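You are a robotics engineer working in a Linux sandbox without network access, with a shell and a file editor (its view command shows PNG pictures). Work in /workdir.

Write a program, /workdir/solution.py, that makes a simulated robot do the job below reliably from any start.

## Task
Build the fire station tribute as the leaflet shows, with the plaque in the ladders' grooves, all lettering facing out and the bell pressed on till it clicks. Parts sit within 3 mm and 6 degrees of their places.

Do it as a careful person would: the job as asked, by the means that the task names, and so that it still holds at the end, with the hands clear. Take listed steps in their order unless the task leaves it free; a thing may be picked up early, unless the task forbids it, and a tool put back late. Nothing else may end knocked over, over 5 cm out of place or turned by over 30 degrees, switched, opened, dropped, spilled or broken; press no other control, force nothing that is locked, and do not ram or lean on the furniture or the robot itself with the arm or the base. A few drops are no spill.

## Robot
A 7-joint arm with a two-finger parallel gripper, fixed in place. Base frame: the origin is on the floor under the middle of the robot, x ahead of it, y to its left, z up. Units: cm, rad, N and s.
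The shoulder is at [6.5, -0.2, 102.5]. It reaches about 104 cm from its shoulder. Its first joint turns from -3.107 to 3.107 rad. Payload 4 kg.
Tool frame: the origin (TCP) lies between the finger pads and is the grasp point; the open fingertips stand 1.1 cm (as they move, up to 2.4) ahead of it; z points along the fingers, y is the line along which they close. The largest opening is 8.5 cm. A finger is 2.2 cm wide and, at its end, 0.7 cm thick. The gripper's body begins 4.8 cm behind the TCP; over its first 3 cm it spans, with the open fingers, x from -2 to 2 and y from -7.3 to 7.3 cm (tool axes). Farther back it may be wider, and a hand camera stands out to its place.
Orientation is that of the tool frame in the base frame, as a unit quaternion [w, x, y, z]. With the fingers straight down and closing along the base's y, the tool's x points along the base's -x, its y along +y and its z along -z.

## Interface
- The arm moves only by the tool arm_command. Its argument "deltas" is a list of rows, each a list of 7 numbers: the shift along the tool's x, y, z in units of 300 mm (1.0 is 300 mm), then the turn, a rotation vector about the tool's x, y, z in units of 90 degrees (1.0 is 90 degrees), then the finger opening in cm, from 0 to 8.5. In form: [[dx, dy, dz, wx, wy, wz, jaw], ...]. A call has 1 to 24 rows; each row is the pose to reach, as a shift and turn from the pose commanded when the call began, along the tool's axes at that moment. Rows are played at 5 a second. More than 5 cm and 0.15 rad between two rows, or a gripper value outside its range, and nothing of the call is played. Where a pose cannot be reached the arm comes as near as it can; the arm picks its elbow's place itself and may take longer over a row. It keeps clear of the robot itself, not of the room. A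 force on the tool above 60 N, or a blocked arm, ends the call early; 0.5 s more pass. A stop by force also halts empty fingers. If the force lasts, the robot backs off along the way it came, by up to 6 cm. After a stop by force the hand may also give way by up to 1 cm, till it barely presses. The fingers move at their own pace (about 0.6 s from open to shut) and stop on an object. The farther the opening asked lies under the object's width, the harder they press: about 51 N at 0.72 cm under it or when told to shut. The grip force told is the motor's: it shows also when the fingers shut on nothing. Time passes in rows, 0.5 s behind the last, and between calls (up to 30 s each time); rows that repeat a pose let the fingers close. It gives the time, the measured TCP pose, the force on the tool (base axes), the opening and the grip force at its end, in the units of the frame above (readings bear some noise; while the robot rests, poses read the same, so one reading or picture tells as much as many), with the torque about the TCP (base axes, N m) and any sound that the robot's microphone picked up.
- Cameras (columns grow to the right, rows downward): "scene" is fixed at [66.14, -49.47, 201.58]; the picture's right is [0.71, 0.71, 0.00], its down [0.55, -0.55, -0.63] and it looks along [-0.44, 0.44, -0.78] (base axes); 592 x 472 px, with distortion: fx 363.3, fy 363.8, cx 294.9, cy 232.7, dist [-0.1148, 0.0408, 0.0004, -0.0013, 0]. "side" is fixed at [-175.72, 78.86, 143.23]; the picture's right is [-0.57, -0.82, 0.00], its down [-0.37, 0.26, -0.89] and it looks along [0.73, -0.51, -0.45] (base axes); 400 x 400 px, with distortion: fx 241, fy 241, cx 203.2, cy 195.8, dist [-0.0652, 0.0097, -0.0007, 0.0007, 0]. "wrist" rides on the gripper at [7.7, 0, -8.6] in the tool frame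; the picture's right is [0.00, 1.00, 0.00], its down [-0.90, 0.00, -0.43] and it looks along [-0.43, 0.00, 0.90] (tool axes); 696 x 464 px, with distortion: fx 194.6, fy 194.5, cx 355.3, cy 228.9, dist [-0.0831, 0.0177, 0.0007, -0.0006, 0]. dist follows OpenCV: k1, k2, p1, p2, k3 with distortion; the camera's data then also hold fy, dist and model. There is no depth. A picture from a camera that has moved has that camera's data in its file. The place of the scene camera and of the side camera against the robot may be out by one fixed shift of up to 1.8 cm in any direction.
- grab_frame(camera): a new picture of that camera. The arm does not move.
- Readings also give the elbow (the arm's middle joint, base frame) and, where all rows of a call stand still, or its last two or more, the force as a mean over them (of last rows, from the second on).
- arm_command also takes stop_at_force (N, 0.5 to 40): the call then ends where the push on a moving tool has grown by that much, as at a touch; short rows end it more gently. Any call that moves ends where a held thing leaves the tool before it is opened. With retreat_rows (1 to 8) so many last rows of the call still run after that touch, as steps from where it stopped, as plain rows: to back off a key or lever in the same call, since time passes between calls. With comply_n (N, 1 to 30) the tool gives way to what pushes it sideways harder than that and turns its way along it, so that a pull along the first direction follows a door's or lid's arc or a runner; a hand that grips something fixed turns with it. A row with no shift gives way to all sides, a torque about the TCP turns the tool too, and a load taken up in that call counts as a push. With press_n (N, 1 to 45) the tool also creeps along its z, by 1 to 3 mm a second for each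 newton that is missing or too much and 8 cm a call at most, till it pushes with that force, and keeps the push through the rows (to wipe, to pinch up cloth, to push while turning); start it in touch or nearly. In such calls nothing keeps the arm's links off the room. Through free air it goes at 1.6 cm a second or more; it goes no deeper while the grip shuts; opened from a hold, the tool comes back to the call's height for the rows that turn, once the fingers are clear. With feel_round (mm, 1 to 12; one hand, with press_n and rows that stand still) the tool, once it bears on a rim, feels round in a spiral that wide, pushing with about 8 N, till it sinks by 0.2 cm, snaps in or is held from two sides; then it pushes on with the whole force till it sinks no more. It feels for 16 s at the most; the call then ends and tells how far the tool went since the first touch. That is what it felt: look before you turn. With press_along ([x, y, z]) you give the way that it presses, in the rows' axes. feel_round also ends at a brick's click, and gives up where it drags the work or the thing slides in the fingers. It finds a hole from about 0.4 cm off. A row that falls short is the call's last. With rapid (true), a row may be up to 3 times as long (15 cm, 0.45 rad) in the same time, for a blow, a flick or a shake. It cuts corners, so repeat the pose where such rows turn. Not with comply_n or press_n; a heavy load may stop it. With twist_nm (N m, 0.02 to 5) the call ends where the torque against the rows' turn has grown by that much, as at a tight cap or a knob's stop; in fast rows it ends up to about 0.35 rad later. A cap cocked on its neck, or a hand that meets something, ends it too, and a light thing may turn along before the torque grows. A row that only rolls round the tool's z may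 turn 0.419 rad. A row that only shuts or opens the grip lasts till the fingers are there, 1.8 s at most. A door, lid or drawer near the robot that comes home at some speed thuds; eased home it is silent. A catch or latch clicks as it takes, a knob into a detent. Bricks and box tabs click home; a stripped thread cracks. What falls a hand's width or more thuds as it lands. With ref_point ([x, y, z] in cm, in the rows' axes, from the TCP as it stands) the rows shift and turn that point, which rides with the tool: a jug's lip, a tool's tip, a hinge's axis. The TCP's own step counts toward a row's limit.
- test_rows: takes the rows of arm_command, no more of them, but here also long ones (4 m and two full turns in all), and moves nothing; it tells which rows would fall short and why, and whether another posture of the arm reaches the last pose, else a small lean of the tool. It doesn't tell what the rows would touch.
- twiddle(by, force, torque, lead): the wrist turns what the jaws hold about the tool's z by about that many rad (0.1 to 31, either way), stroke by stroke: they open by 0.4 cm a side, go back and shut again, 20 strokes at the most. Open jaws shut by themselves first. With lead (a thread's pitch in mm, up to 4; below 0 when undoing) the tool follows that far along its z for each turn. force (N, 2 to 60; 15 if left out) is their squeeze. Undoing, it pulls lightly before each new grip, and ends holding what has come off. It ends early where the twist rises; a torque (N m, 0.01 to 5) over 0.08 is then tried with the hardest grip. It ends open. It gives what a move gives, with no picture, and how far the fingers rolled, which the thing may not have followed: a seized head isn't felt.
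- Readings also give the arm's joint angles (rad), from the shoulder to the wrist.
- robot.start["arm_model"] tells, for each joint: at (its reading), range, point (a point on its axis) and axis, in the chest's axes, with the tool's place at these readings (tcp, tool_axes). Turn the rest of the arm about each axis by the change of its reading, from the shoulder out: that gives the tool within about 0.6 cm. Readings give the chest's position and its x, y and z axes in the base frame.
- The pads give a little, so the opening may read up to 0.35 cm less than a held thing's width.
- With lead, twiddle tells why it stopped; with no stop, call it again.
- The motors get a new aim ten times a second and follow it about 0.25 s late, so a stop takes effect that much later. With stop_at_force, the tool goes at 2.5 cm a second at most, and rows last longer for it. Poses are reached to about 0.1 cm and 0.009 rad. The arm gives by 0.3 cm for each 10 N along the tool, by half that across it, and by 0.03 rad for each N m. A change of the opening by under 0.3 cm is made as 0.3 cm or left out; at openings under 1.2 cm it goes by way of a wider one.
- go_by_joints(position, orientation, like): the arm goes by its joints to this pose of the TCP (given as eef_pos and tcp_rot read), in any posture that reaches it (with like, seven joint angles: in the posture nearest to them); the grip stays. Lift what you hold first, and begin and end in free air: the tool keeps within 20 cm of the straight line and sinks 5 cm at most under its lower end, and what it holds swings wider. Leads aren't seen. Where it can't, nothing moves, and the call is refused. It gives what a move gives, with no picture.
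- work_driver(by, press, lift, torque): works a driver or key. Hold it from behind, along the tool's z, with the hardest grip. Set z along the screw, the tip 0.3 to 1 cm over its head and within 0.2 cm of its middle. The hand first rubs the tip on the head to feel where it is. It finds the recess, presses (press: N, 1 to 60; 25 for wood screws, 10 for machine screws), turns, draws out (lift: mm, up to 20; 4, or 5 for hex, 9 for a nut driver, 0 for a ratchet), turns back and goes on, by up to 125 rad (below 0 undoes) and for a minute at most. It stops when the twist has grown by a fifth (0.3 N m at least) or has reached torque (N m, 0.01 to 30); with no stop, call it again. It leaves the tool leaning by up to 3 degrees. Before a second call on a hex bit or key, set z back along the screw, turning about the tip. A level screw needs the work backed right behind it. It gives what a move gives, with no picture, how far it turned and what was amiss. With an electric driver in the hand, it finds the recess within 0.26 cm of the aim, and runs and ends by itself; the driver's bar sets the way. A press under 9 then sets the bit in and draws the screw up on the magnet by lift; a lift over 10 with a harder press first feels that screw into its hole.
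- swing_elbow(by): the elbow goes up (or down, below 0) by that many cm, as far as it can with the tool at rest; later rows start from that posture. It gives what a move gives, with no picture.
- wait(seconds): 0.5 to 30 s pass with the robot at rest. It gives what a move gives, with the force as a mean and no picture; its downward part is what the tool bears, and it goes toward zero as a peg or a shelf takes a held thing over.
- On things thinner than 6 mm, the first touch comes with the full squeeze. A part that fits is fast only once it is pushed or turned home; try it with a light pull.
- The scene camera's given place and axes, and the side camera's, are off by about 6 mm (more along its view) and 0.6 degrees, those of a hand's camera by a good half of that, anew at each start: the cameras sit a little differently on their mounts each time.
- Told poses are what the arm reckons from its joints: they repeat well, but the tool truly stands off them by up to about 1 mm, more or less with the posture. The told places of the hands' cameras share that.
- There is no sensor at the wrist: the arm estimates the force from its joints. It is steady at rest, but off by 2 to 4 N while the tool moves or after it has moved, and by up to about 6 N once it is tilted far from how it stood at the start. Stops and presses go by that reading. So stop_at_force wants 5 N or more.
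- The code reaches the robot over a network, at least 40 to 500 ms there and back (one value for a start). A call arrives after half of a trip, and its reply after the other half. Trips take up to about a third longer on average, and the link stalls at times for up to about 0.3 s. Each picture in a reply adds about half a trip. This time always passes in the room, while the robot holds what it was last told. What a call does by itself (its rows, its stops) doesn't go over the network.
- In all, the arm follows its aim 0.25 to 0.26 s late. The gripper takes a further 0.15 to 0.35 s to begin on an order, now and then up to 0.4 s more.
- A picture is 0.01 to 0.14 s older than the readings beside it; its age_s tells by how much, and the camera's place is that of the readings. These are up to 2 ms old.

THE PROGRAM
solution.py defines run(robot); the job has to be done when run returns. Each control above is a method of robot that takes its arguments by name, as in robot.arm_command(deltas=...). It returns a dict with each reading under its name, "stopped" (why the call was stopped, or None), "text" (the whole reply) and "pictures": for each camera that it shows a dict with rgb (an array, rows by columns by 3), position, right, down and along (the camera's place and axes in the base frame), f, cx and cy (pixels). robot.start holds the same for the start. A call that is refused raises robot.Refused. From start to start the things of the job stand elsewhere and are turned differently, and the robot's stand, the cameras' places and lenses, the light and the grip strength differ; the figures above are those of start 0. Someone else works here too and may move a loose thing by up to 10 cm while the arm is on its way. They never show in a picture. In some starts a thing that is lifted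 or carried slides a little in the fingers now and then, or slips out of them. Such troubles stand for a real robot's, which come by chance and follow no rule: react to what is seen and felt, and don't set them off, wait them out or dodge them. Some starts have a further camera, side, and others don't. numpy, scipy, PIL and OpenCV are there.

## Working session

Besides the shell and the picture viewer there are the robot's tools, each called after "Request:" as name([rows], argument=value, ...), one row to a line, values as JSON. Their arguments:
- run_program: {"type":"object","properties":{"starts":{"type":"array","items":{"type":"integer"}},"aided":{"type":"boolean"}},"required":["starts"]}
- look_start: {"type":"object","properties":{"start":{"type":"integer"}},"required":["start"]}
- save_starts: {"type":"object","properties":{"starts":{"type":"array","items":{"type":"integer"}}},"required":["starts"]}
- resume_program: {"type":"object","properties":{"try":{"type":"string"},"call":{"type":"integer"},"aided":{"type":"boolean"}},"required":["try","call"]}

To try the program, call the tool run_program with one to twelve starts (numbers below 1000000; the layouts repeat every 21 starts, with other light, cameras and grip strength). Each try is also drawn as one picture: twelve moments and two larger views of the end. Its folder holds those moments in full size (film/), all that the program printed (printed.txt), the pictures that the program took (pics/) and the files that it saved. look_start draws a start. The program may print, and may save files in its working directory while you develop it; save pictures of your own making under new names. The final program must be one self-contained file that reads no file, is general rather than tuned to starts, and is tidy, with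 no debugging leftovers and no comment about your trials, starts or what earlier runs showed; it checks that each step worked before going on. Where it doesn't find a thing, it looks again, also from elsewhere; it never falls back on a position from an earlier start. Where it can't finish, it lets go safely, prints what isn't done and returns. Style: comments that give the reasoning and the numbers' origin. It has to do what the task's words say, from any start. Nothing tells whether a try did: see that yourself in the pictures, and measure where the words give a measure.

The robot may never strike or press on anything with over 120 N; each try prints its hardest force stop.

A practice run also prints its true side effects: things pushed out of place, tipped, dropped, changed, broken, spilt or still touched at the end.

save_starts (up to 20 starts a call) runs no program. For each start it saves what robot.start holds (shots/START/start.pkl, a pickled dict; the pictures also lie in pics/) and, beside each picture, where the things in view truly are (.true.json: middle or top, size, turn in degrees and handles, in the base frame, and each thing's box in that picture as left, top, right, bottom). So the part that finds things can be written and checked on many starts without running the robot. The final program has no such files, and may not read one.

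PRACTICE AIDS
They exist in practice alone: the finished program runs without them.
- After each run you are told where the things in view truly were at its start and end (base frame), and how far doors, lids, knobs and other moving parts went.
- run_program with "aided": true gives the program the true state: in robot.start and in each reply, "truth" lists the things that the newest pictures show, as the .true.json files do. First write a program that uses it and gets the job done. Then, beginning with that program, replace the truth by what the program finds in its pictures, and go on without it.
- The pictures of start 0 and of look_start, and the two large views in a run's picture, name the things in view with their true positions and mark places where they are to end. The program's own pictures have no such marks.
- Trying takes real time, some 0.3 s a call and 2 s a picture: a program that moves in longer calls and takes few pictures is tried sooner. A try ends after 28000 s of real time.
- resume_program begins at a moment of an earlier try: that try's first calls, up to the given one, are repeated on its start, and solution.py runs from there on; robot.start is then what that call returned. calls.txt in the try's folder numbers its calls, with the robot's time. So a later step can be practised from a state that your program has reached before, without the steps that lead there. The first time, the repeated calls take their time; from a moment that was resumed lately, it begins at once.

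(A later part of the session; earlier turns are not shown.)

```bash
cd /workdir; ls; wc -l src/*.py; cat mk.sh; cat lg.sh; cat src/a_geom.py src/b_view.py
```

```text
ba.py
cal0.pkl
cal6.pkl
dev.py
ed.py
exp1.py
exp2.py
exp3.py
exp4.py
explib.py
lg.sh
mk.sh
pics
q.py
rec.py
replay.py
runs
sab.py
shots
solution.py
src
start0
t1.py
t10.py
t11.py
t12.py
t2.py
t3.py
t4.py
t5.py
t6.py
t7.py
t8.py
t9.py
tab.py
truth.py
vis.py
  227 src/a_geom.py
  158 src/b_view.py
  138 src/c_parts.py
   51 src/d_hand.py
  170 src/e_arm.py
   91 src/f_base.py
  202 src/g_find.py
  250 src/h_bench.py
  207 src/i_plan.py
  372 src/j_work.py
 1866 total
#!/bin/bash
# ./mk.sh "rec.py sab.py" "extra python line"
cat src/*.py $1 > solution.py; [ -n "$2" ] && printf '\n%s\n' "$2" >> solution.py; python -c "import solution"
#!/bin/bash
# lg.sh run [from-regex] : compact log
grep -v '^ *File\|^    [a-z~^ -]' runs/$1*/log.txt | sed -n "/${2:-.}/,\$p" | grep -v -e ' grip ' -e letters -e upright -e anchor ${3:+-e "$3"} | sed 's/  */ /g; s/\[ /[/g' | cut -c1-${W:-130}
from functools import cached_property, lru_cache
from itertools import product

import cv2
import numpy as np
from scipy.spatial import ConvexHull
from scipy.spatial.transform import Rotation

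# ---------------------------------------------------------------------------------------------
# Poses are 4 x 4 matrices.  Lengths are in cm, and angles in degrees unless they are called rad.
# ---------------------------------------------------------------------------------------------

UP = np.array([0.0, 0.0, 1.0])


def shift(x=0.0, y=0.0, z=0.0):
    pose = np.eye(4)
    pose[:3, 3] = x, y, z
    return pose


def spin(rotvec):
    pose = np.eye(4)
    pose[:3, :3] = Rotation.from_rotvec(np.radians(rotvec)).as_matrix()
    return pose


def rot_x(angle):
    return spin([angle, 0, 0])


def rot_y(angle):
    return spin([0, angle, 0])


def rot_z(angle):
    return spin([0, 0, angle])


def inv(pose):
    return np.linalg.inv(pose)


def apply(pose, points):
    return np.asarray(points, float) @ pose[:3, :3].T + pose[:3, 3]


def step_pose(six):
    """The pose for a shift and a rotation vector."""
    return shift(*six[:3]) @ spin(six[3:])


def pose_step(pose):
    """The shift and rotation vector of a pose."""
    return np.r_[pose[:3, 3], np.degrees(Rotation.from_matrix(pose[:3, :3]).as_rotvec())]


def wrap(angle):
    return (angle + 180) % 360 - 180


def heading(vector):
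    return np.degrees(np.arctan2(vector[1], vector[0]))


def norm(vectors):
    return np.linalg.norm(vectors, axis=-1)


def unit(vectors):
    return vectors / np.maximum(norm(vectors), 1e-12)[..., None]


# ---------------------------------------------------------------------------------------------
# Shapes
# ---------------------------------------------------------------------------------------------

class Shape:
    """A solid as flat faces, with the edges that a camera may see and convex blocks round it.

    An edge row holds its two ends and the normals of the two faces that meet there.  A crease
    shows from every side; any other edge only where it lies on the outline.  A block is given
    by its corners.
    """

    def __init__(self, faces=(), edges=(), crease=(), blocks=()):
        self.faces = [np.asarray(face, float) for face in faces]
        self.edges = np.asarray(edges, float).reshape(-1, 4, 3)
        self.crease = np.asarray(crease, bool)
        self.blocks = list(blocks)

    def __add__(self, other):
        return Shape(self.faces + other.faces, np.r_[self.edges, other.edges],
                     np.r_[self.crease, other.crease], self.blocks + other.blocks)

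    def at(self, pose):
        edges = self.edges @ pose[:3, :3].T
        edges[:, :2] += pose[:3, 3]
        return Shape([apply(pose, face) for face in self.faces], edges, self.crease,
                     [apply(pose, block) for block in self.blocks])

    @cached_property
    def triangles(self):
        return np.array([t for face in self.faces for t in triangulate(face)]).reshape(-1, 3, 3)

    @cached_property
    def corners(self):
        return np.concatenate(self.blocks)

    @cached_property
    def planes(self):
        """The blocks' face planes in one table, and the row where each block begins."""
        tables = [np.unique(ConvexHull(block).equations.round(4), axis=0) for block in self.blocks]
        return np.concatenate(tables), np.cumsum([0] + [len(t) for t in tables[:-1]])

    def outside(self, points):
        """How far, at least, each point lies outside; below 0 inside."""
        planes, starts = self.planes
        heights = planes[:, :3] @ points.T + planes[:, 3:]
        return np.maximum.reduceat(heights, starts).min(0)

    @lru_cache(None)
    def skin(self, spacing):
        """Points all over the surface, edges and corners among them."""
        points = []
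        for a, b, c in self.triangles:
            count = int(np.ceil(max(norm(b - a), norm(c - b), norm(a - c)) / spacing))
            i, j = np.triu_indices(count + 1)
            points.append(a + np.outer(i, b - a) / count + np.outer(count - j, c - a) / count)
        points = np.concatenate(points)
        # Of those that share a cell, the one farthest from the middle is kept.
        points = points[np.argsort(-norm(points - self.corners.mean(0)))]
        return points[np.unique(np.round(points / spacing), axis=0, return_index=True)[1]]


def triangulate(face):
    """Cuts a flat polygon into triangles by clipping its ears."""
    normal = np.cross(face, np.roll(face, -1, 0)).sum(0) if len(face) > 4 else None
    corners, triangles = list(face), []
    while len(corners) > 3:
        for i in range(len(corners)):
            ear = np.array([corners[i - 2], corners[i - 1], corners[i]])
            if normal is None:
                break
            sides = np.roll(ear, -1, 0) - ear
            inside = np.cross(sides, np.array(corners)[:, None] - ear) @ normal > 1e-9
            if np.cross(sides[0], sides[1]) @ normal > 0 and not inside.all(1).any():
                break
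        triangles.append(ear)
        del corners[i - 1]
    return triangles + [np.array(corners)]


def walls(outline):
    """The corners of an anticlockwise outline, the next corners and the outward normals."""
    a = np.c_[np.asarray(outline, float), np.zeros(len(outline))]
    b = np.roll(a, -1, 0)
    return a, b, unit(np.cross(b - a, UP))


def prism(outline, low, high):
    a, b, out = walls(outline)
    lo, hi = low * UP, high * UP
    faces, edges = [a + hi, (a + lo)[::-1]], []
    for i in range(len(a)):
        faces.append([a[i] + lo, b[i] + lo, b[i] + hi, a[i] + hi])
        edges += [[a[i] + hi, b[i] + hi, out[i], UP], [a[i] + lo, b[i] + lo, out[i], -UP],
                  [a[i] + lo, a[i] + hi, out[i], out[i - 1]]]
    return Shape(faces, edges, [True] * len(edges), [np.r_[a + lo, a + hi]])


def rim(outline, height):
    """The upper edges of a pocket."""
    a, b, out = walls(outline)
    edges = [[a[i] + height * UP, b[i] + height * UP, -out[i], UP] for i in range(len(a))]
    return Shape([], edges, [True] * len(edges))


def rectangle(length, width, x=0.0, y=0.0):
    return np.array([[-1, -1], [1, -1], [1, 1], [-1, 1]]) * [length / 2, width / 2] + [x, y]


def polygon(radius, sides):
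    angles = 2 * np.pi * np.arange(sides) / sides
    return radius * np.c_[np.cos(angles), np.sin(angles)]


def box(length, width, low, high, x=0.0, y=0.0):
    return prism(rectangle(length, width, x, y), low, high)


def lathe(profile, sides=16):
    """A turned solid from (radius, height) pairs, listed from the bottom up."""
    profile = np.array([(0, profile[0][1]), *profile, (0, profile[-1][1])], float)
    rings = [np.c_[polygon(r, sides), np.full(sides, z)] for r, z in profile]
    between = unit(np.c_[polygon(1, sides) + np.roll(polygon(1, sides), -1, 0), np.zeros(sides)])
    normals = [unit(between * dz - UP * dr) for dr, dz in np.diff(profile, axis=0)]
    faces, edges, crease = [rings[1][::-1], rings[-2]], [], []
    for k in range(1, len(profile) - 1):
        # Where the profile bends by under 50 degrees, the shading hardly changes.
        sharp = normals[k - 1][0] @ normals[k][0] < np.cos(np.radians(50))
        for i in range(sides):
            j = (i + 1) % sides
            edges.append([rings[k][i], rings[k][j], normals[k - 1][i], normals[k][i]])
            crease.append(sharp)
            if k < len(profile) - 2:
                faces.append([rings[k][i], rings[k][j], rings[k + 1][j], rings[k + 1][i]])
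                edges.append([rings[k][i], rings[k + 1][i], normals[k][i], normals[k][i - 1]])
                crease.append(False)
    blocks = [np.r_[low, high] for low, high in zip(rings, rings[1:]) if high[0, 2] > low[0, 2]]
    return Shape(faces, edges, crease, blocks)


def hidden(eye, points, triangles):
    """Which points have one of the triangles between them and the eye."""
    if not len(triangles) or not len(points):
        return np.zeros(len(points), bool)
    rays = points - eye
    a, b, c = (triangles - eye).transpose(1, 0, 2)
    volume = np.einsum("ij,ij->i", a, np.cross(b, c))
    keep = np.abs(volume) > 1e-9
    a, b, c, volume = a[keep], b[keep], c[keep], volume[keep]
    # A ray is a blend of the three corner rays; it passes the triangle if no share is negative,
    # and ends behind it if they add up to more than one.  0.5 % spares a point its own faces.
    shares = [rays @ (np.cross(p, q).T / volume) for p, q in ((b, c), (c, a), (a, b))]
    through = (shares[0] >= 0) & (shares[1] >= 0) & (shares[2] >= 0)
    return (through & (sum(shares) > 1.005)).any(1)


# ---------------------------------------------------------------------------------------------
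# Pictures, and fitting shapes to their edges
# ---------------------------------------------------------------------------------------------

# The hand camera in the tool frame, from the robot's description; calibration refines it.
MOUNT = np.eye(4)
MOUNT[:3] = np.c_[[0, 1, 0], unit(np.array([-0.9027, 0, -0.4303])),
                  unit(np.array([-0.4303, 0, 0.9027])), [7.7, 0, -8.6]]
NOTHING = np.zeros((0, 3, 3))


class View:
    """One picture with its camera's pose and lens."""

    def __init__(self, picture):
        axes = np.c_[picture["right"], picture["down"], picture["along"]]
        self.told = shift(*picture["position"])
        self.told[:3, :3] = Rotation.from_matrix(axes).as_matrix()
        self.camera = self.told
        self.tool = self.told @ inv(MOUNT)
        self.focal = np.array([picture["f"], picture.get("fy", picture["f"])])
        self.centre = np.array([picture["cx"], picture["cy"]])
        self.dist = np.asarray(picture.get("dist", np.zeros(5)), float)
        self.rgb = np.asarray(picture["rgb"], np.float32)
        self.gap, self.fingers = None, NOTHING

    @property
    def eye(self):
        return self.camera[:3, 3]

    def project(self, points):
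        local = (np.asarray(points, float) - self.eye) @ self.camera[:3, :3]
        depth = np.maximum(local[..., 2], 1e-3)
        x, y = (np.clip(local[..., i] / depth, -3, 3) for i in (0, 1))
        k1, k2, p1, p2, k3 = self.dist
        r2 = x * x + y * y
        gain = 1 + r2 * (k1 + r2 * (k2 + r2 * k3))
        bent = np.stack([x * gain + 2 * p1 * x * y + p2 * (r2 + 2 * x * x),
                         y * gain + 2 * p2 * x * y + p1 * (r2 + 2 * y * y)], -1)
        return bent * self.focal + self.centre

    def rays(self, pixels):
        lens = np.array([[self.focal[0], 0, self.centre[0]], [0, self.focal[1], self.centre[1]],
                         [0, 0, 1]])
        flat = cv2.undistortPoints(np.array(pixels, float).reshape(-1, 1, 2), lens, self.dist)
        return np.c_[flat[:, 0], np.ones(len(flat))] @ self.camera[:3, :3].T

    def inside(self, pixels, margin=2):
        size = np.array(self.rgb.shape[1::-1])
        return ((pixels > margin) & (pixels < size - 1 - margin)).all(-1)

    def sample(self, pixels, image=None):
        """Values at a 2-D array of pixel places."""
        pixels = pixels.astype(np.float32)
        return cv2.remap(self.rgb if image is None else image, pixels[..., 0], pixels[..., 1],
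                         cv2.INTER_CUBIC, borderMode=cv2.BORDER_REPLICATE)


def edge_points(view, shape, pose, blockers, spacing=2.0):
    """Points, some pixels apart, on the edges that the view shows: (points, directions)."""
    eye = apply(inv(pose), view.eye)
    a, b, n1, n2 = shape.edges.transpose(1, 0, 2)
    sight = unit(eye - (a + b) / 2)
    front1, front2 = (sight * n1).sum(1) > 0, (sight * n2).sum(1) > 0
    shown = np.where(shape.crease, front1 | front2, front1 != front2)
    a, b = a[shown], b[shown]
    length = norm(view.project(apply(pose, a)) - view.project(apply(pose, b)))
    count = np.clip(np.round(length / spacing), 1, 60).astype(int)
    owner = np.repeat(np.arange(len(a)), count)
    share = (np.arange(len(owner)) - (np.cumsum(count) - count)[owner] + 0.5) / count[owner]
    points = a[owner] + (b - a)[owner] * share[:, None]
    world = apply(pose, points)
    seen = (view.inside(view.project(world), 6) & ~hidden(eye, points, shape.triangles)
            & ~hidden(view.eye, world, np.r_[blockers, view.fingers]))
    return points[seen], unit(b - a)[owner][seen]


PROFILE_STEP = 0.25


def edge_profiles(view, points, directions, reach):
    """The colour change across each edge point: (pixels, normals, offsets, strengths)."""
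    pixels = view.project(points)
    along = unit(view.project(points + 0.01 * directions) - pixels)
    normals = along[:, ::-1] * [1, -1]
    offsets = np.arange(-reach - 0.75, reach + 0.76, PROFILE_STEP)
    line = pixels[:, None] + offsets[None, :, None] * normals[:, None]
    colours = sum(view.sample(line + side * along[:, None]) for side in (-0.9, 0, 0.9)) / 3
    change = colours[:, 6:] - colours[:, :-6]
    return pixels, normals, offsets[3:-3], norm(change) / 1.5


def edge_peaks(offsets, strengths, width):
    """The strongest change near each point: (offset in pixels, weight)."""
    middle = strengths[:, 1:-1]
    peak = (middle >= strengths[:, :-2]) & (middle > strengths[:, 2:])
    score = middle * peak * np.exp(-0.5 * (offsets[1:-1] / width) ** 2)
    rows, best = np.arange(len(score)), score.argmax(1) + 1
    # The middle of the peak's upper half is steadier under grain than its top.
    height = strengths[rows, best]
    near = np.abs(offsets - offsets[best][:, None]) <= 1.0
    mass = np.maximum(strengths - 0.7 * height[:, None], 0) * near + 1e-9
    found = (mass * offsets).sum(1) / mass.sum(1)
    weight = height ** 2 / (height ** 2 + 12.0 ** 2) * (score.max(1) > 0)
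    return found, weight


def adjust(sightings, poses_of, spread, widths, blockers=NOTHING):
    """Fits numbers x, each about 0 with the given spread, till shapes meet the pictures' edges.

    A sighting is a view and a shape; poses_of(x) gives the shape's pose for each.  Each round
    looks for edges within one of the widths (pixels).  Returns x and the share of edges met.
    """
    views, spread = [view for view, _ in sightings], np.maximum(spread, 1e-4)
    x, met = np.zeros(len(spread)), 0.0
    for width in widths:
        found = {}
        for i, ((view, shape), pose) in enumerate(zip(sightings, poses_of(x))):
            points, directions = edge_points(view, shape, pose, blockers)
            if len(points):
                pixels, normals, offsets, strengths = edge_profiles(
                    view, apply(pose, points), directions @ pose[:3, :3].T, 2 * width + 1)
                offset, weight = edge_peaks(offsets, strengths, width)
                found[i] = points, pixels + normals * offset[:, None], normals, weight
        if not found:
            return x, 0.0

        def errors(x):
            poses = poses_of(x)
            return np.concatenate([((views[i].project(apply(poses[i], points)) - seen) * across)
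                                   .sum(1) for i, (points, seen, across, _) in found.items()])

        weights = np.concatenate([entry[3] for entry in found.values()])
        error = errors(x)
        slopes = np.array([(errors(x + 1e-3 * e) - error) / 1e-3 for e in np.eye(len(x))]).T
        step = np.zeros(len(x))
        for _ in range(8):
            # Cauchy weights shed wrong edges; a right one is good to about a pixel.
            trust = weights / (1 + ((error + slopes @ step) / (0.35 * width)) ** 2)
            step = -np.linalg.solve(slopes.T @ (slopes * trust[:, None]) + np.diag(spread ** -2),
                                    slopes.T @ (trust * error) + x / spread ** 2)
        x = x + step
        met = np.mean(weights * np.exp(-((error + slopes @ step) / 0.8) ** 2))
    return x, met


def fit(views, shape, pose, spread, widths=(3, 2, 1, 1), blockers=NOTHING, frame=None):
    """The pose refined by the views, and the share of edges met.

    The spread tells how far it may shift and turn in the frame: by default level, at the shape.
    """
    frame = shift(*pose[:3, 3]) if frame is None else frame
    local = inv(frame) @ pose
    x, met = adjust([(view, shape) for view in views],
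                    lambda x: [frame @ step_pose(x) @ local] * len(views), spread, widths, blockers)
    return frame @ step_pose(x) @ local, met
```

```bash
cd /workdir; cat src/c_parts.py src/d_hand.py src/e_arm.py
```

```text
# ---------------------------------------------------------------------------------------------
# The kit.  Sizes were measured by fitting these shapes to close pictures of the parts.  A part's
# origin is the middle of its underside; x runs along it, and its lettering faces -y.  The
# base's frame has its origin on the board under the base's middle, and -y is the front.
# ---------------------------------------------------------------------------------------------

TWO = [(-1.2, -1.7), (1.2, -1.7), (1.2, -1.0), (-0.4, -1.0), (-0.4, -0.75), (1.2, 0.12),
       (1.2, 1.2), (0.7, 1.7), (-0.7, 1.7), (-1.2, 1.2), (-1.2, 0.6), (-0.46, 0.6),
       (-0.46, 1.0), (0.48, 1.0), (0.48, 0.5), (-1.2, -0.33)]
FOUR = [(0.05, -1.7), (0.8, -1.7), (0.8, -1.0), (1.25, -1.0), (1.25, -0.3), (0.8, -0.3),
        (0.8, 1.7), (-0.15, 1.7), (-1.25, -0.3), (-1.25, -1.0), (0.05, -1.0)]
FOUR_EYE = [(-0.5, -0.3), (0.05, -0.3), (0.05, 0.8)]

PLATE = box(5, 0.5, 0, 3)
PLAQUE = box(6.1, 0.4, 0, 7.4)
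BEAM = box(11.2, 1.8, 0, 1.4) + lathe([(0.25, 1.4), (0.25, 2.0)], 8)
BELL = lathe([(1.4, 0), (1.33, 0.25), (1.06, 0.6), (0.94, 1.0), (0.92, 1.5), (0.86, 2.0),
              (0.68, 2.3), (0.28, 2.62), (0.28, 2.75)])
BARREL = lathe([(1.3, 0), (1.3, 0.85), (0.87, 0.97), (0.87, 3.92), (1.22, 3.92), (1.22, 4.04),
                (0.87, 4.15), (0.69, 4.75), (0.25, 5.05), (0.25, 5.5)])
NOZZLE = lathe([(0.3, 0.87), (0.3, 1.02), (0.45, 1.02), (0.45, 1.4), (0.13, 1.62)], 8)
NOZZLES = sum((NOZZLE.at(shift(z=2.82) @ rot_z(a) @ rot_x(90)) for a in (0, 120, 240)), Shape())
HYDRANT = BARREL + NOZZLES
CAPS = np.array([p for p in NOZZLES.skin(0.25) if norm(p[:2]) > 1.1])
# A ladder's groove lies between the two ribs, on its +x side.
LADDER = (box(0.39, 1, 0, 9.6, x=-0.905)
          + prism([(0.4, -0.5), (1.1, -0.5), (1.1, -0.3), (0.76, -0.3), (0.76, 0.3), (1.1, 0.3),
                   (1.1, 0.5), (0.4, 0.5)], 0, 9.6))

TIER = 3.0                                      # the height of the base's upper face
BASE = prism(polygon(10, 6), 0, 1.2) + prism(polygon(8, 6), 1.2, TIER)
POCKETS = sum([rim(rectangle(5.145, 0.66, y=-7.57), 1.2).at(rot_z(a)) for a in (-60, 0, 60)]
              + [rim(rectangle(2.27, 1.08, x, 1.6), TIER) for x in (-3.9, 3.9)],
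              rim(polygon(1.567, 6) + (-5.2, -1.8), TIER))
BOARD = box(76, 33, -0.9, 0)                    # the base stands 4 cm behind its middle


def holder(length, width, height):
    """A wooden stand; its part stands on the board, in a slot that leaves 5 mm walls."""
    return box(length, width, 0, height) + rim(rectangle(length - 1, width - 1), height)


def turns(step):
    return [rot_z(angle) for angle in range(0, 360, step)]


class Grip:
    """Two opposite faces to hold a part by.

    In the grip's frame the fingers close along y.  The pads can bear on the patch (x from, x to,
    z from, z to).  The fingers are aimed at one of the (x, z) spots, best at the first, and their
    tips go past it by deepest at most.
    """

    def __init__(self, turn, width, patch, spots, cost=0.0, deepest=1.2):
        self.frame, self.width, self.cost, self.deepest = rot_z(turn), width, cost, deepest
        x, z = np.meshgrid(np.linspace(*patch[:2], 15), np.linspace(*patch[2:], 31))
        self.patch = apply(self.frame, np.c_[x.ravel(), np.zeros(x.size), z.ravel()])
        self.area = (patch[1] - patch[0]) * (patch[3] - patch[2])
        self.aims = [self.frame @ shift(x, 0, z) for x, z in spots]


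class Part:
    """One part: its look, its place in the tribute, and what is known of it now.

    home is its seated pose in the base's frame and depth how far it goes down into its seat.
    twins are the turns that leave it the same, and rests the turns on which it lies firmly.
    """

    def __init__(self, name, shape, colour, home, depth, grips, twins=(np.eye(4),),
                 rests=(np.eye(4),), stand=None, lettered=False):
        self.name, self.shape, self.colour, self.stand = name, shape, colour, stand
        self.home, self.depth, self.grips = home, depth, grips
        self.twins, self.rests, self.lettered = list(twins), list(rests), lettered
        low, high = shape.corners.min(0), shape.corners.max(0)
        self.middle, self.size = (low + high) / 2, high - low
        self.corners = box(*self.size[:2], low[2], high[2], *self.middle[:2]).corners
        self.core = 0.75 * shape.skin(0.5) + 0.25 * self.middle
        self.pose = None
        self.stand_pose = None
        self.face, self.fallen = None, False

    @property
    def centre(self):
        return apply(self.pose, self.middle)

    def turned(self, turn):
        """The turn, made about the part's middle."""
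        return shift(*self.middle) @ turn @ shift(*-self.middle)

    def apart(self, a, b):
        """How far its corners lie apart in two poses, at most, twins counting as the same."""
        corners = apply(inv(a) @ b, self.corners)
        return min(norm(apply(twin, self.corners) - corners).max() for twin in self.twins)


PLATE_STAND, LADDER_STAND = holder(6.17, 1.67, 0.65), holder(3.33, 2.15, 1.2)
PLAQUE_STAND = holder(7.3, 1.52, 1.35)


def kit():
    """The parts in the order of the leaflet's steps, with the places that it shows."""
    flat = [rot_x(90), rot_x(-90)]
    plates = [Part(f"{colour} name plate", PLATE, colour, rot_z(side) @ shift(0, -7.57, 0.5), 0.7,
                   [Grip(90, 5, (-0.25, 0.25, 0, 3), [(0, 2.3), (-0.65, 2.3), (0.65, 2.3)]),
                    Grip(0, 0.5, (-2.5, 2.5, 0, 3), [(0, 2.6)], 1.5)],
                   rests=flat, stand=PLATE_STAND, lettered=True)
              for colour, side in (("black", -60), ("gold", 0), ("white", 60))]
    two = Part("digit 2", prism(TWO, 0, 1.4), "gold", shift(-1.61, -4.2, 2.6), 0.4,
               [Grip(0, 3.4, (-0.7, 0.7, 0, 1.4), [(0, 1.05)]),
                Grip(90, 2.4, (-1.35, 0.85, 0, 1.4), [(-0.25, 1.05)], 0.5)],
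               rests=[np.eye(4), rot_x(90), rot_y(90), rot_y(-90), rot_x(180)])
    four = Part("digit 4", prism(FOUR, 0, 1.4) + rim(FOUR_EYE, 1.4), "gold",
                shift(1.63, -4.2, 2.6), 0.4,
                [Grip(0, 3.4, (0.05, 0.8, 0, 1.4), [(0.42, 1.05)]),
                 Grip(90, 2.5, (-1, -0.3, 0, 1.4), [(-0.65, 1.05)], 0.5)],
                rests=[np.eye(4), rot_x(-90), rot_x(180)])
    hydrant = Part("hydrant", HYDRANT, "gold", shift(-5.2, -1.8, 2.4), 0.6,
                   [Grip(turn, 2.44, (-0.3, 0.3, 3.8, 4.1), [(0, 3.95)], deepest=0.5)
                    for turn in range(0, 180, 15)], turns(120))
    ladders = [Part(f"{side} ladder", LADDER, "any", shift(x, 1.6, 1.6) @ rot_z(turn), 1.4,
                    [Grip(0, 1, (-1.1, 1.1, 0, 9.6), [(0, 8.8), (0, 7.2), (0, 5.8)]),
                     Grip(90, 2.2, (-0.5, 0.5, 0, 9.6), [(0, 8.8), (0, 7.2), (0, 5.8)], 0.4)],
                    rests=flat, stand=LADDER_STAND)
               for side, x, turn in (("left", -3.9, 0), ("right", 3.9, 180))]
    plaque = Part("plaque", PLAQUE, "black", shift(0, 1.6, TIER), 8.2,
                  [Grip(0, 0.4, (-3, 3, 0, 7.4), [(0, 6.4), (0, 5), (0, 3.8)]),
                   Grip(90, 6.1, (-0.2, 0.2, 0, 7.4), [(0, 6.4), (0, 5)], 1)],
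                  rests=flat, stand=PLAQUE_STAND, lettered=True)
    beam = Part("beam", BEAM, "red", shift(0, 1.6, 10.6), 0.6,
                [Grip(0, 1.8, (-5.6, 5.6, 0, 1.4), [(0, 1), (-2.2, 1), (2.2, 1)])],
                turns(180))
    bell = Part("bell", BELL, "gold", shift(0, 1.6, 12.0), 0.6,
                [Grip(turn, 1.86, (-0.3, 0.3, 1, 1.8), [(0, 1.4)], deepest=0.5)
                 for turn in range(0, 180, 15)], turns(15))
    return [*plates, two, four, hydrant, *ladders, plaque, beam, bell]


# ---------------------------------------------------------------------------------------------
# The gripper, in the tool frame: from its description and its outline in the hand camera
# ---------------------------------------------------------------------------------------------

OPEN = 8.5


def tip_ahead(gap):
    """The fingers swing on 5.75 cm links, so their tips come forward as they close."""
    return np.sqrt(5.75 ** 2 - (gap / 2 - 0.57) ** 2) - 3.3


def slab(outline, half):
    """A convex (y, z) outline, drawn out along x."""
    outline = np.array(outline, float)
    return prism(outline[ConvexHull(outline).vertices], -half, half).at(rot_z(90) @ rot_x(90))


@lru_cache(None)
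def pads(gap):
    y, tip = gap / 2, tip_ahead(gap)
    pad = slab([(y, tip), (y + 0.7, tip), (y + 0.7, tip - 3.75), (y, tip - 3.75)], 1.1)
    return pad + pad.at(rot_z(180))


@lru_cache(None)
def links(gap):
    y, tip = gap / 2, tip_ahead(gap)
    finger = (slab([(y + 0.7, tip - 1.5), (y + 1.3, tip - 2), (y + 3.15, tip - 4.9),
                    (y + 2.9, tip - 5.6), (y + 0.2, tip - 4.9), (y + 0.2, tip - 3.8)], 1.35)
              + slab([(y + 0.2, tip - 4.2), (y + 1.3, tip - 4.2), (1.9, -8), (0.7, -8)], 1.95)
              + slab([(y + 2, tip - 5), (y + 3.15, tip - 5), (6.9, -8.5), (3, -8.5)], 1.35))
    return finger + finger.at(rot_z(180)) + box(4, 4.4, -8, -4.8) + box(7.5, 5, -8.5, -7.8)


# What lies behind the fingers: the wrist, and a generous box round the camera and its bracket.
WRIST = lathe([(5, -34), (5, -8.5)], 10) + box(9, 6, -14, -7.3, x=6)


@lru_cache(None)
def hand_points(gap, then=None):
    """Points on the hand, and for each how far a thing could reach in between it and the next.

    With a second opening, they cover all that the fingers pass on their way to it.
    """
    gaps = np.linspace(gap, then, 2 + int(abs(then - gap) / 1.5)) if then is not None else [gap]
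    skins = [WRIST.skin(1.5), np.concatenate([links(g).skin(0.6) for g in gaps]),
             np.concatenate([pads(g).skin(0.25) for g in gaps])]
    return np.concatenate(skins), np.repeat([0.7, 0.25, 0], [len(skin) for skin in skins])


# ---------------------------------------------------------------------------------------------
# The arm
# ---------------------------------------------------------------------------------------------

SHOULDER = np.array([6.0, 0.0, 102.5])
UPPER_ARM, FOREARM, HAND = 42.2, 31.5, 31.0     # from the joint places in the arm's model
HALF_STEP = np.array([0.07] * 3 + [0.33] * 3)    # poses are reached to 0.1 cm and 0.009 rad
DOWN = rot_x(180)                               # fingers down, camera on the +x side


def upright(x, y, z, yaw):
    return shift(x, y, z) @ rot_z(yaw) @ DOWN


def bearing(pose):
    """The direction in which the wrist lies from the shoulder."""
    return heading(apply(pose, [0, 0, -HAND]) - SHOULDER)


def unfold(pose):
    """A tool pose as (x, y, z, lean about x, lean about y, roll).

    The roll is counted from the arm's own direction, as the last joint counts it, so a straight
    line between two such rows never passes that joint's stop.
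    """
    axis = np.cross(-UP, pose[:3, 2])
    lean = unit(axis) * np.degrees(np.arctan2(norm(axis), -pose[2, 2]))
    roll = wrap(heading((spin(-lean) @ pose)[:3, 0]) - bearing(pose))
    return np.r_[pose[:3, 3], lean[:2], roll]


def fold(row):
    pose = shift(*row[:3]) @ spin([row[3], row[4], 0])
    return pose @ rot_z(row[5] + bearing(pose @ DOWN)) @ DOWN


def within_reach(pose, spare=1.0):
    """Whether the arm, with its elbow up, can take this pose with its joints off their stops.

    Plans keep something spare, so that the corrections made on the spot stay within reach.
    """
    wrist = apply(pose, [0, 0, -HAND]) - SHOULDER
    span = norm(wrist)
    if not 27 + spare < span < UPPER_ARM + FOREARM - 0.1 - 0.35 * spare:
        return False
    dip = np.arccos((span ** 2 + FOREARM ** 2 - UPPER_ARM ** 2) / (2 * span * FOREARM))
    along = wrist / span
    forearm = (np.cos(dip) * along - np.sin(dip) * unit(UP - along * along[2])) @ pose[:3, :3]
    # The sixth joint stops at 117 degrees and is singular at 0; the seventh stops at 175.
    bend = np.degrees(np.arccos(forearm[2]))
    roll, last = unfold(pose)[5], heading(forearm)
    return (15 + 5 * spare < bend < 115 - 3 * spare and abs(last - roll) < 75 - 5 * spare
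            and max(abs(roll), abs(last)) < 170 - 8 * spare)


def drawn_in(pose):
    """The nearest pose within reach, found by moving in or out and by leaning less; or None."""
    row, inward = unfold(pose), unit(SHOULDER[:2] - pose[:2, 3])
    changes = sorted(product(np.arange(-12, 30, 0.75), (1, 0.7, 0.4, 0)),
                     key=lambda change: abs(change[0]) + 8 * (1 - change[1]))
    options = (fold(np.r_[row[:2] + pull * inward, row[2], share * row[3:5], row[5]])
               for pull, share in changes)
    return next(filter(within_reach, options), None)


def distance(a, b):
    """How far two poses are apart: (cm, degrees)."""
    step = pose_step(inv(a) @ b)
    return norm(step[:3]), norm(step[3:])


def between(a, b, stride=4.0, turn=7.0):
    """Poses from behind a up to b, with no step over the stride or the turn."""
    first, last = unfold(a), unfold(b)
    count = max(1, int(np.ceil(distance(a, b)[0] / stride)))
    while True:
        poses = [fold(first + (last - first) * k / count) for k in range(count + 1)]
        widest = max(distance(p, q)[1] for p, q in zip(poses, poses[1:]))
        if widest <= turn:
            return poses[1:]
        count = max(count + 1, int(count * widest / turn))


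class Dropped(Exception):
    """The part has left the fingers."""


class Arm:
    """The robot's calls, in absolute poses.  span is the opening on a held part, else None."""

    def __init__(self, robot):
        self.robot = robot
        self.jaw, self.span, self.clicks = OPEN, None, 0
        self.fix = np.eye(4)
        self.note(robot.start)
        self.aim = self.pose

    def note(self, reply):
        w, x, y, z = reply["tcp_rot"]
        self.pose = self.fix @ shift(*reply["eef_pos"]) @ spin(
            Rotation.from_quat([x, y, z, w]).as_rotvec(degrees=True))
        self.gap = reply["finger_gap"]
        self.force = np.array(reply["force"], float)
        self.joints = np.degrees(reply["joint angles"])
        self.stopped = reply.get("stopped")
        self.clicks += any(word in str(reply.get("heard")) for word in ("snap", "click"))

    def picture(self):
        """A hand picture.  Its camera pose is finer than the readings, which are tied to it."""
        view = View(self.robot.grab_frame(camera="wrist")["pictures"]["wrist"])
        change = view.tool @ inv(self.pose)
        self.fix, self.pose, self.aim = change @ self.fix, view.tool, change @ self.aim
        view.gap = round(min(max(self.gap, 0), OPEN), 1)
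        view.fingers = apply(view.tool, (pads(view.gap) + links(view.gap)).triangles)
        return view

    def play(self, poses, loaded=False, **options):
        """One call.  Rows count from the pose last commanded, which the robot doesn't tell."""
        back = inv(self.aim)
        rows = [[*(pose_step(back @ pose) / ([30] * 3 + [90] * 3)), self.jaw] for pose in poses]
        self.note(self.robot.arm_command(deltas=np.array(rows).tolist(), **options))
        self.aim = poses[-1]
        error = pose_step(inv(self.aim) @ self.pose)
        short = not loaded and (norm(error[:3]) > 1 or norm(error[3:]) > 4)
        if self.stopped or short or "press_n" in options:
            self.aim = self.pose
        elif not loaded:
            # A free tool ends within half a motor step of the command; any more is our error.
            self.aim = self.aim @ step_pose(error - np.clip(error, -HALF_STEP, HALF_STEP))
        if self.span is not None and (self.gap < max(0.5 * self.span, self.span - 0.7)
                                      or "left the tool" in str(self.stopped)):
            self.span = None
            raise Dropped
        return not self.stopped and not short

    def move(self, *goals, stride=4.0, **options):
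        """Goes through the poses; False if one is None, or the arm was stopped or fell short."""
        if any(goal is None for goal in goals):
            return False
        poses = []
        for goal in goals:
            # The arm follows a row late; a repeated row keeps it from cutting the corner.
            poses += between(poses[-1] if poses else self.aim, goal, stride) + [goal]
        calls = np.array_split(poses + [goals[-1]], 1 + len(poses) // 22)
        return all(self.play([*call, call[-1]], **options) for call in calls)

    def square_up(self, height):
        """Takes the plain posture, elbow up and wrist unwound, that within_reach is made for."""
        self.move(shift(z=max(0, height - self.aim[2, 3])) @ self.aim)
        facing = bearing(self.pose)
        for radius, turn, rise in product((45, 38, 52), (0, 25, -25), (0, 8)):
            spot = apply(rot_z(facing + turn), [radius, 0, 0]) + SHOULDER
            goal = upright(*spot[:2], height + rise, facing + turn)
            try:
                self.note(self.robot.go_by_joints(
                    position=goal[:3, 3].tolist(),
                    orientation=np.roll(Rotation.from_matrix(goal[:3, :3]).as_quat(), 1).tolist(),
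                    like=np.radians([facing + turn, 15, 0, 85, 0, 80, 0]).tolist()))
            except self.robot.Refused:
                continue
            self.aim = self.pose
            if np.abs(self.joints[[2, 4]]).max() < 45:
                return True
        return False

    def grip(self, jaw):
        self.jaw = float(np.clip(jaw, 0, OPEN))
        self.play([self.aim] * 3)
```

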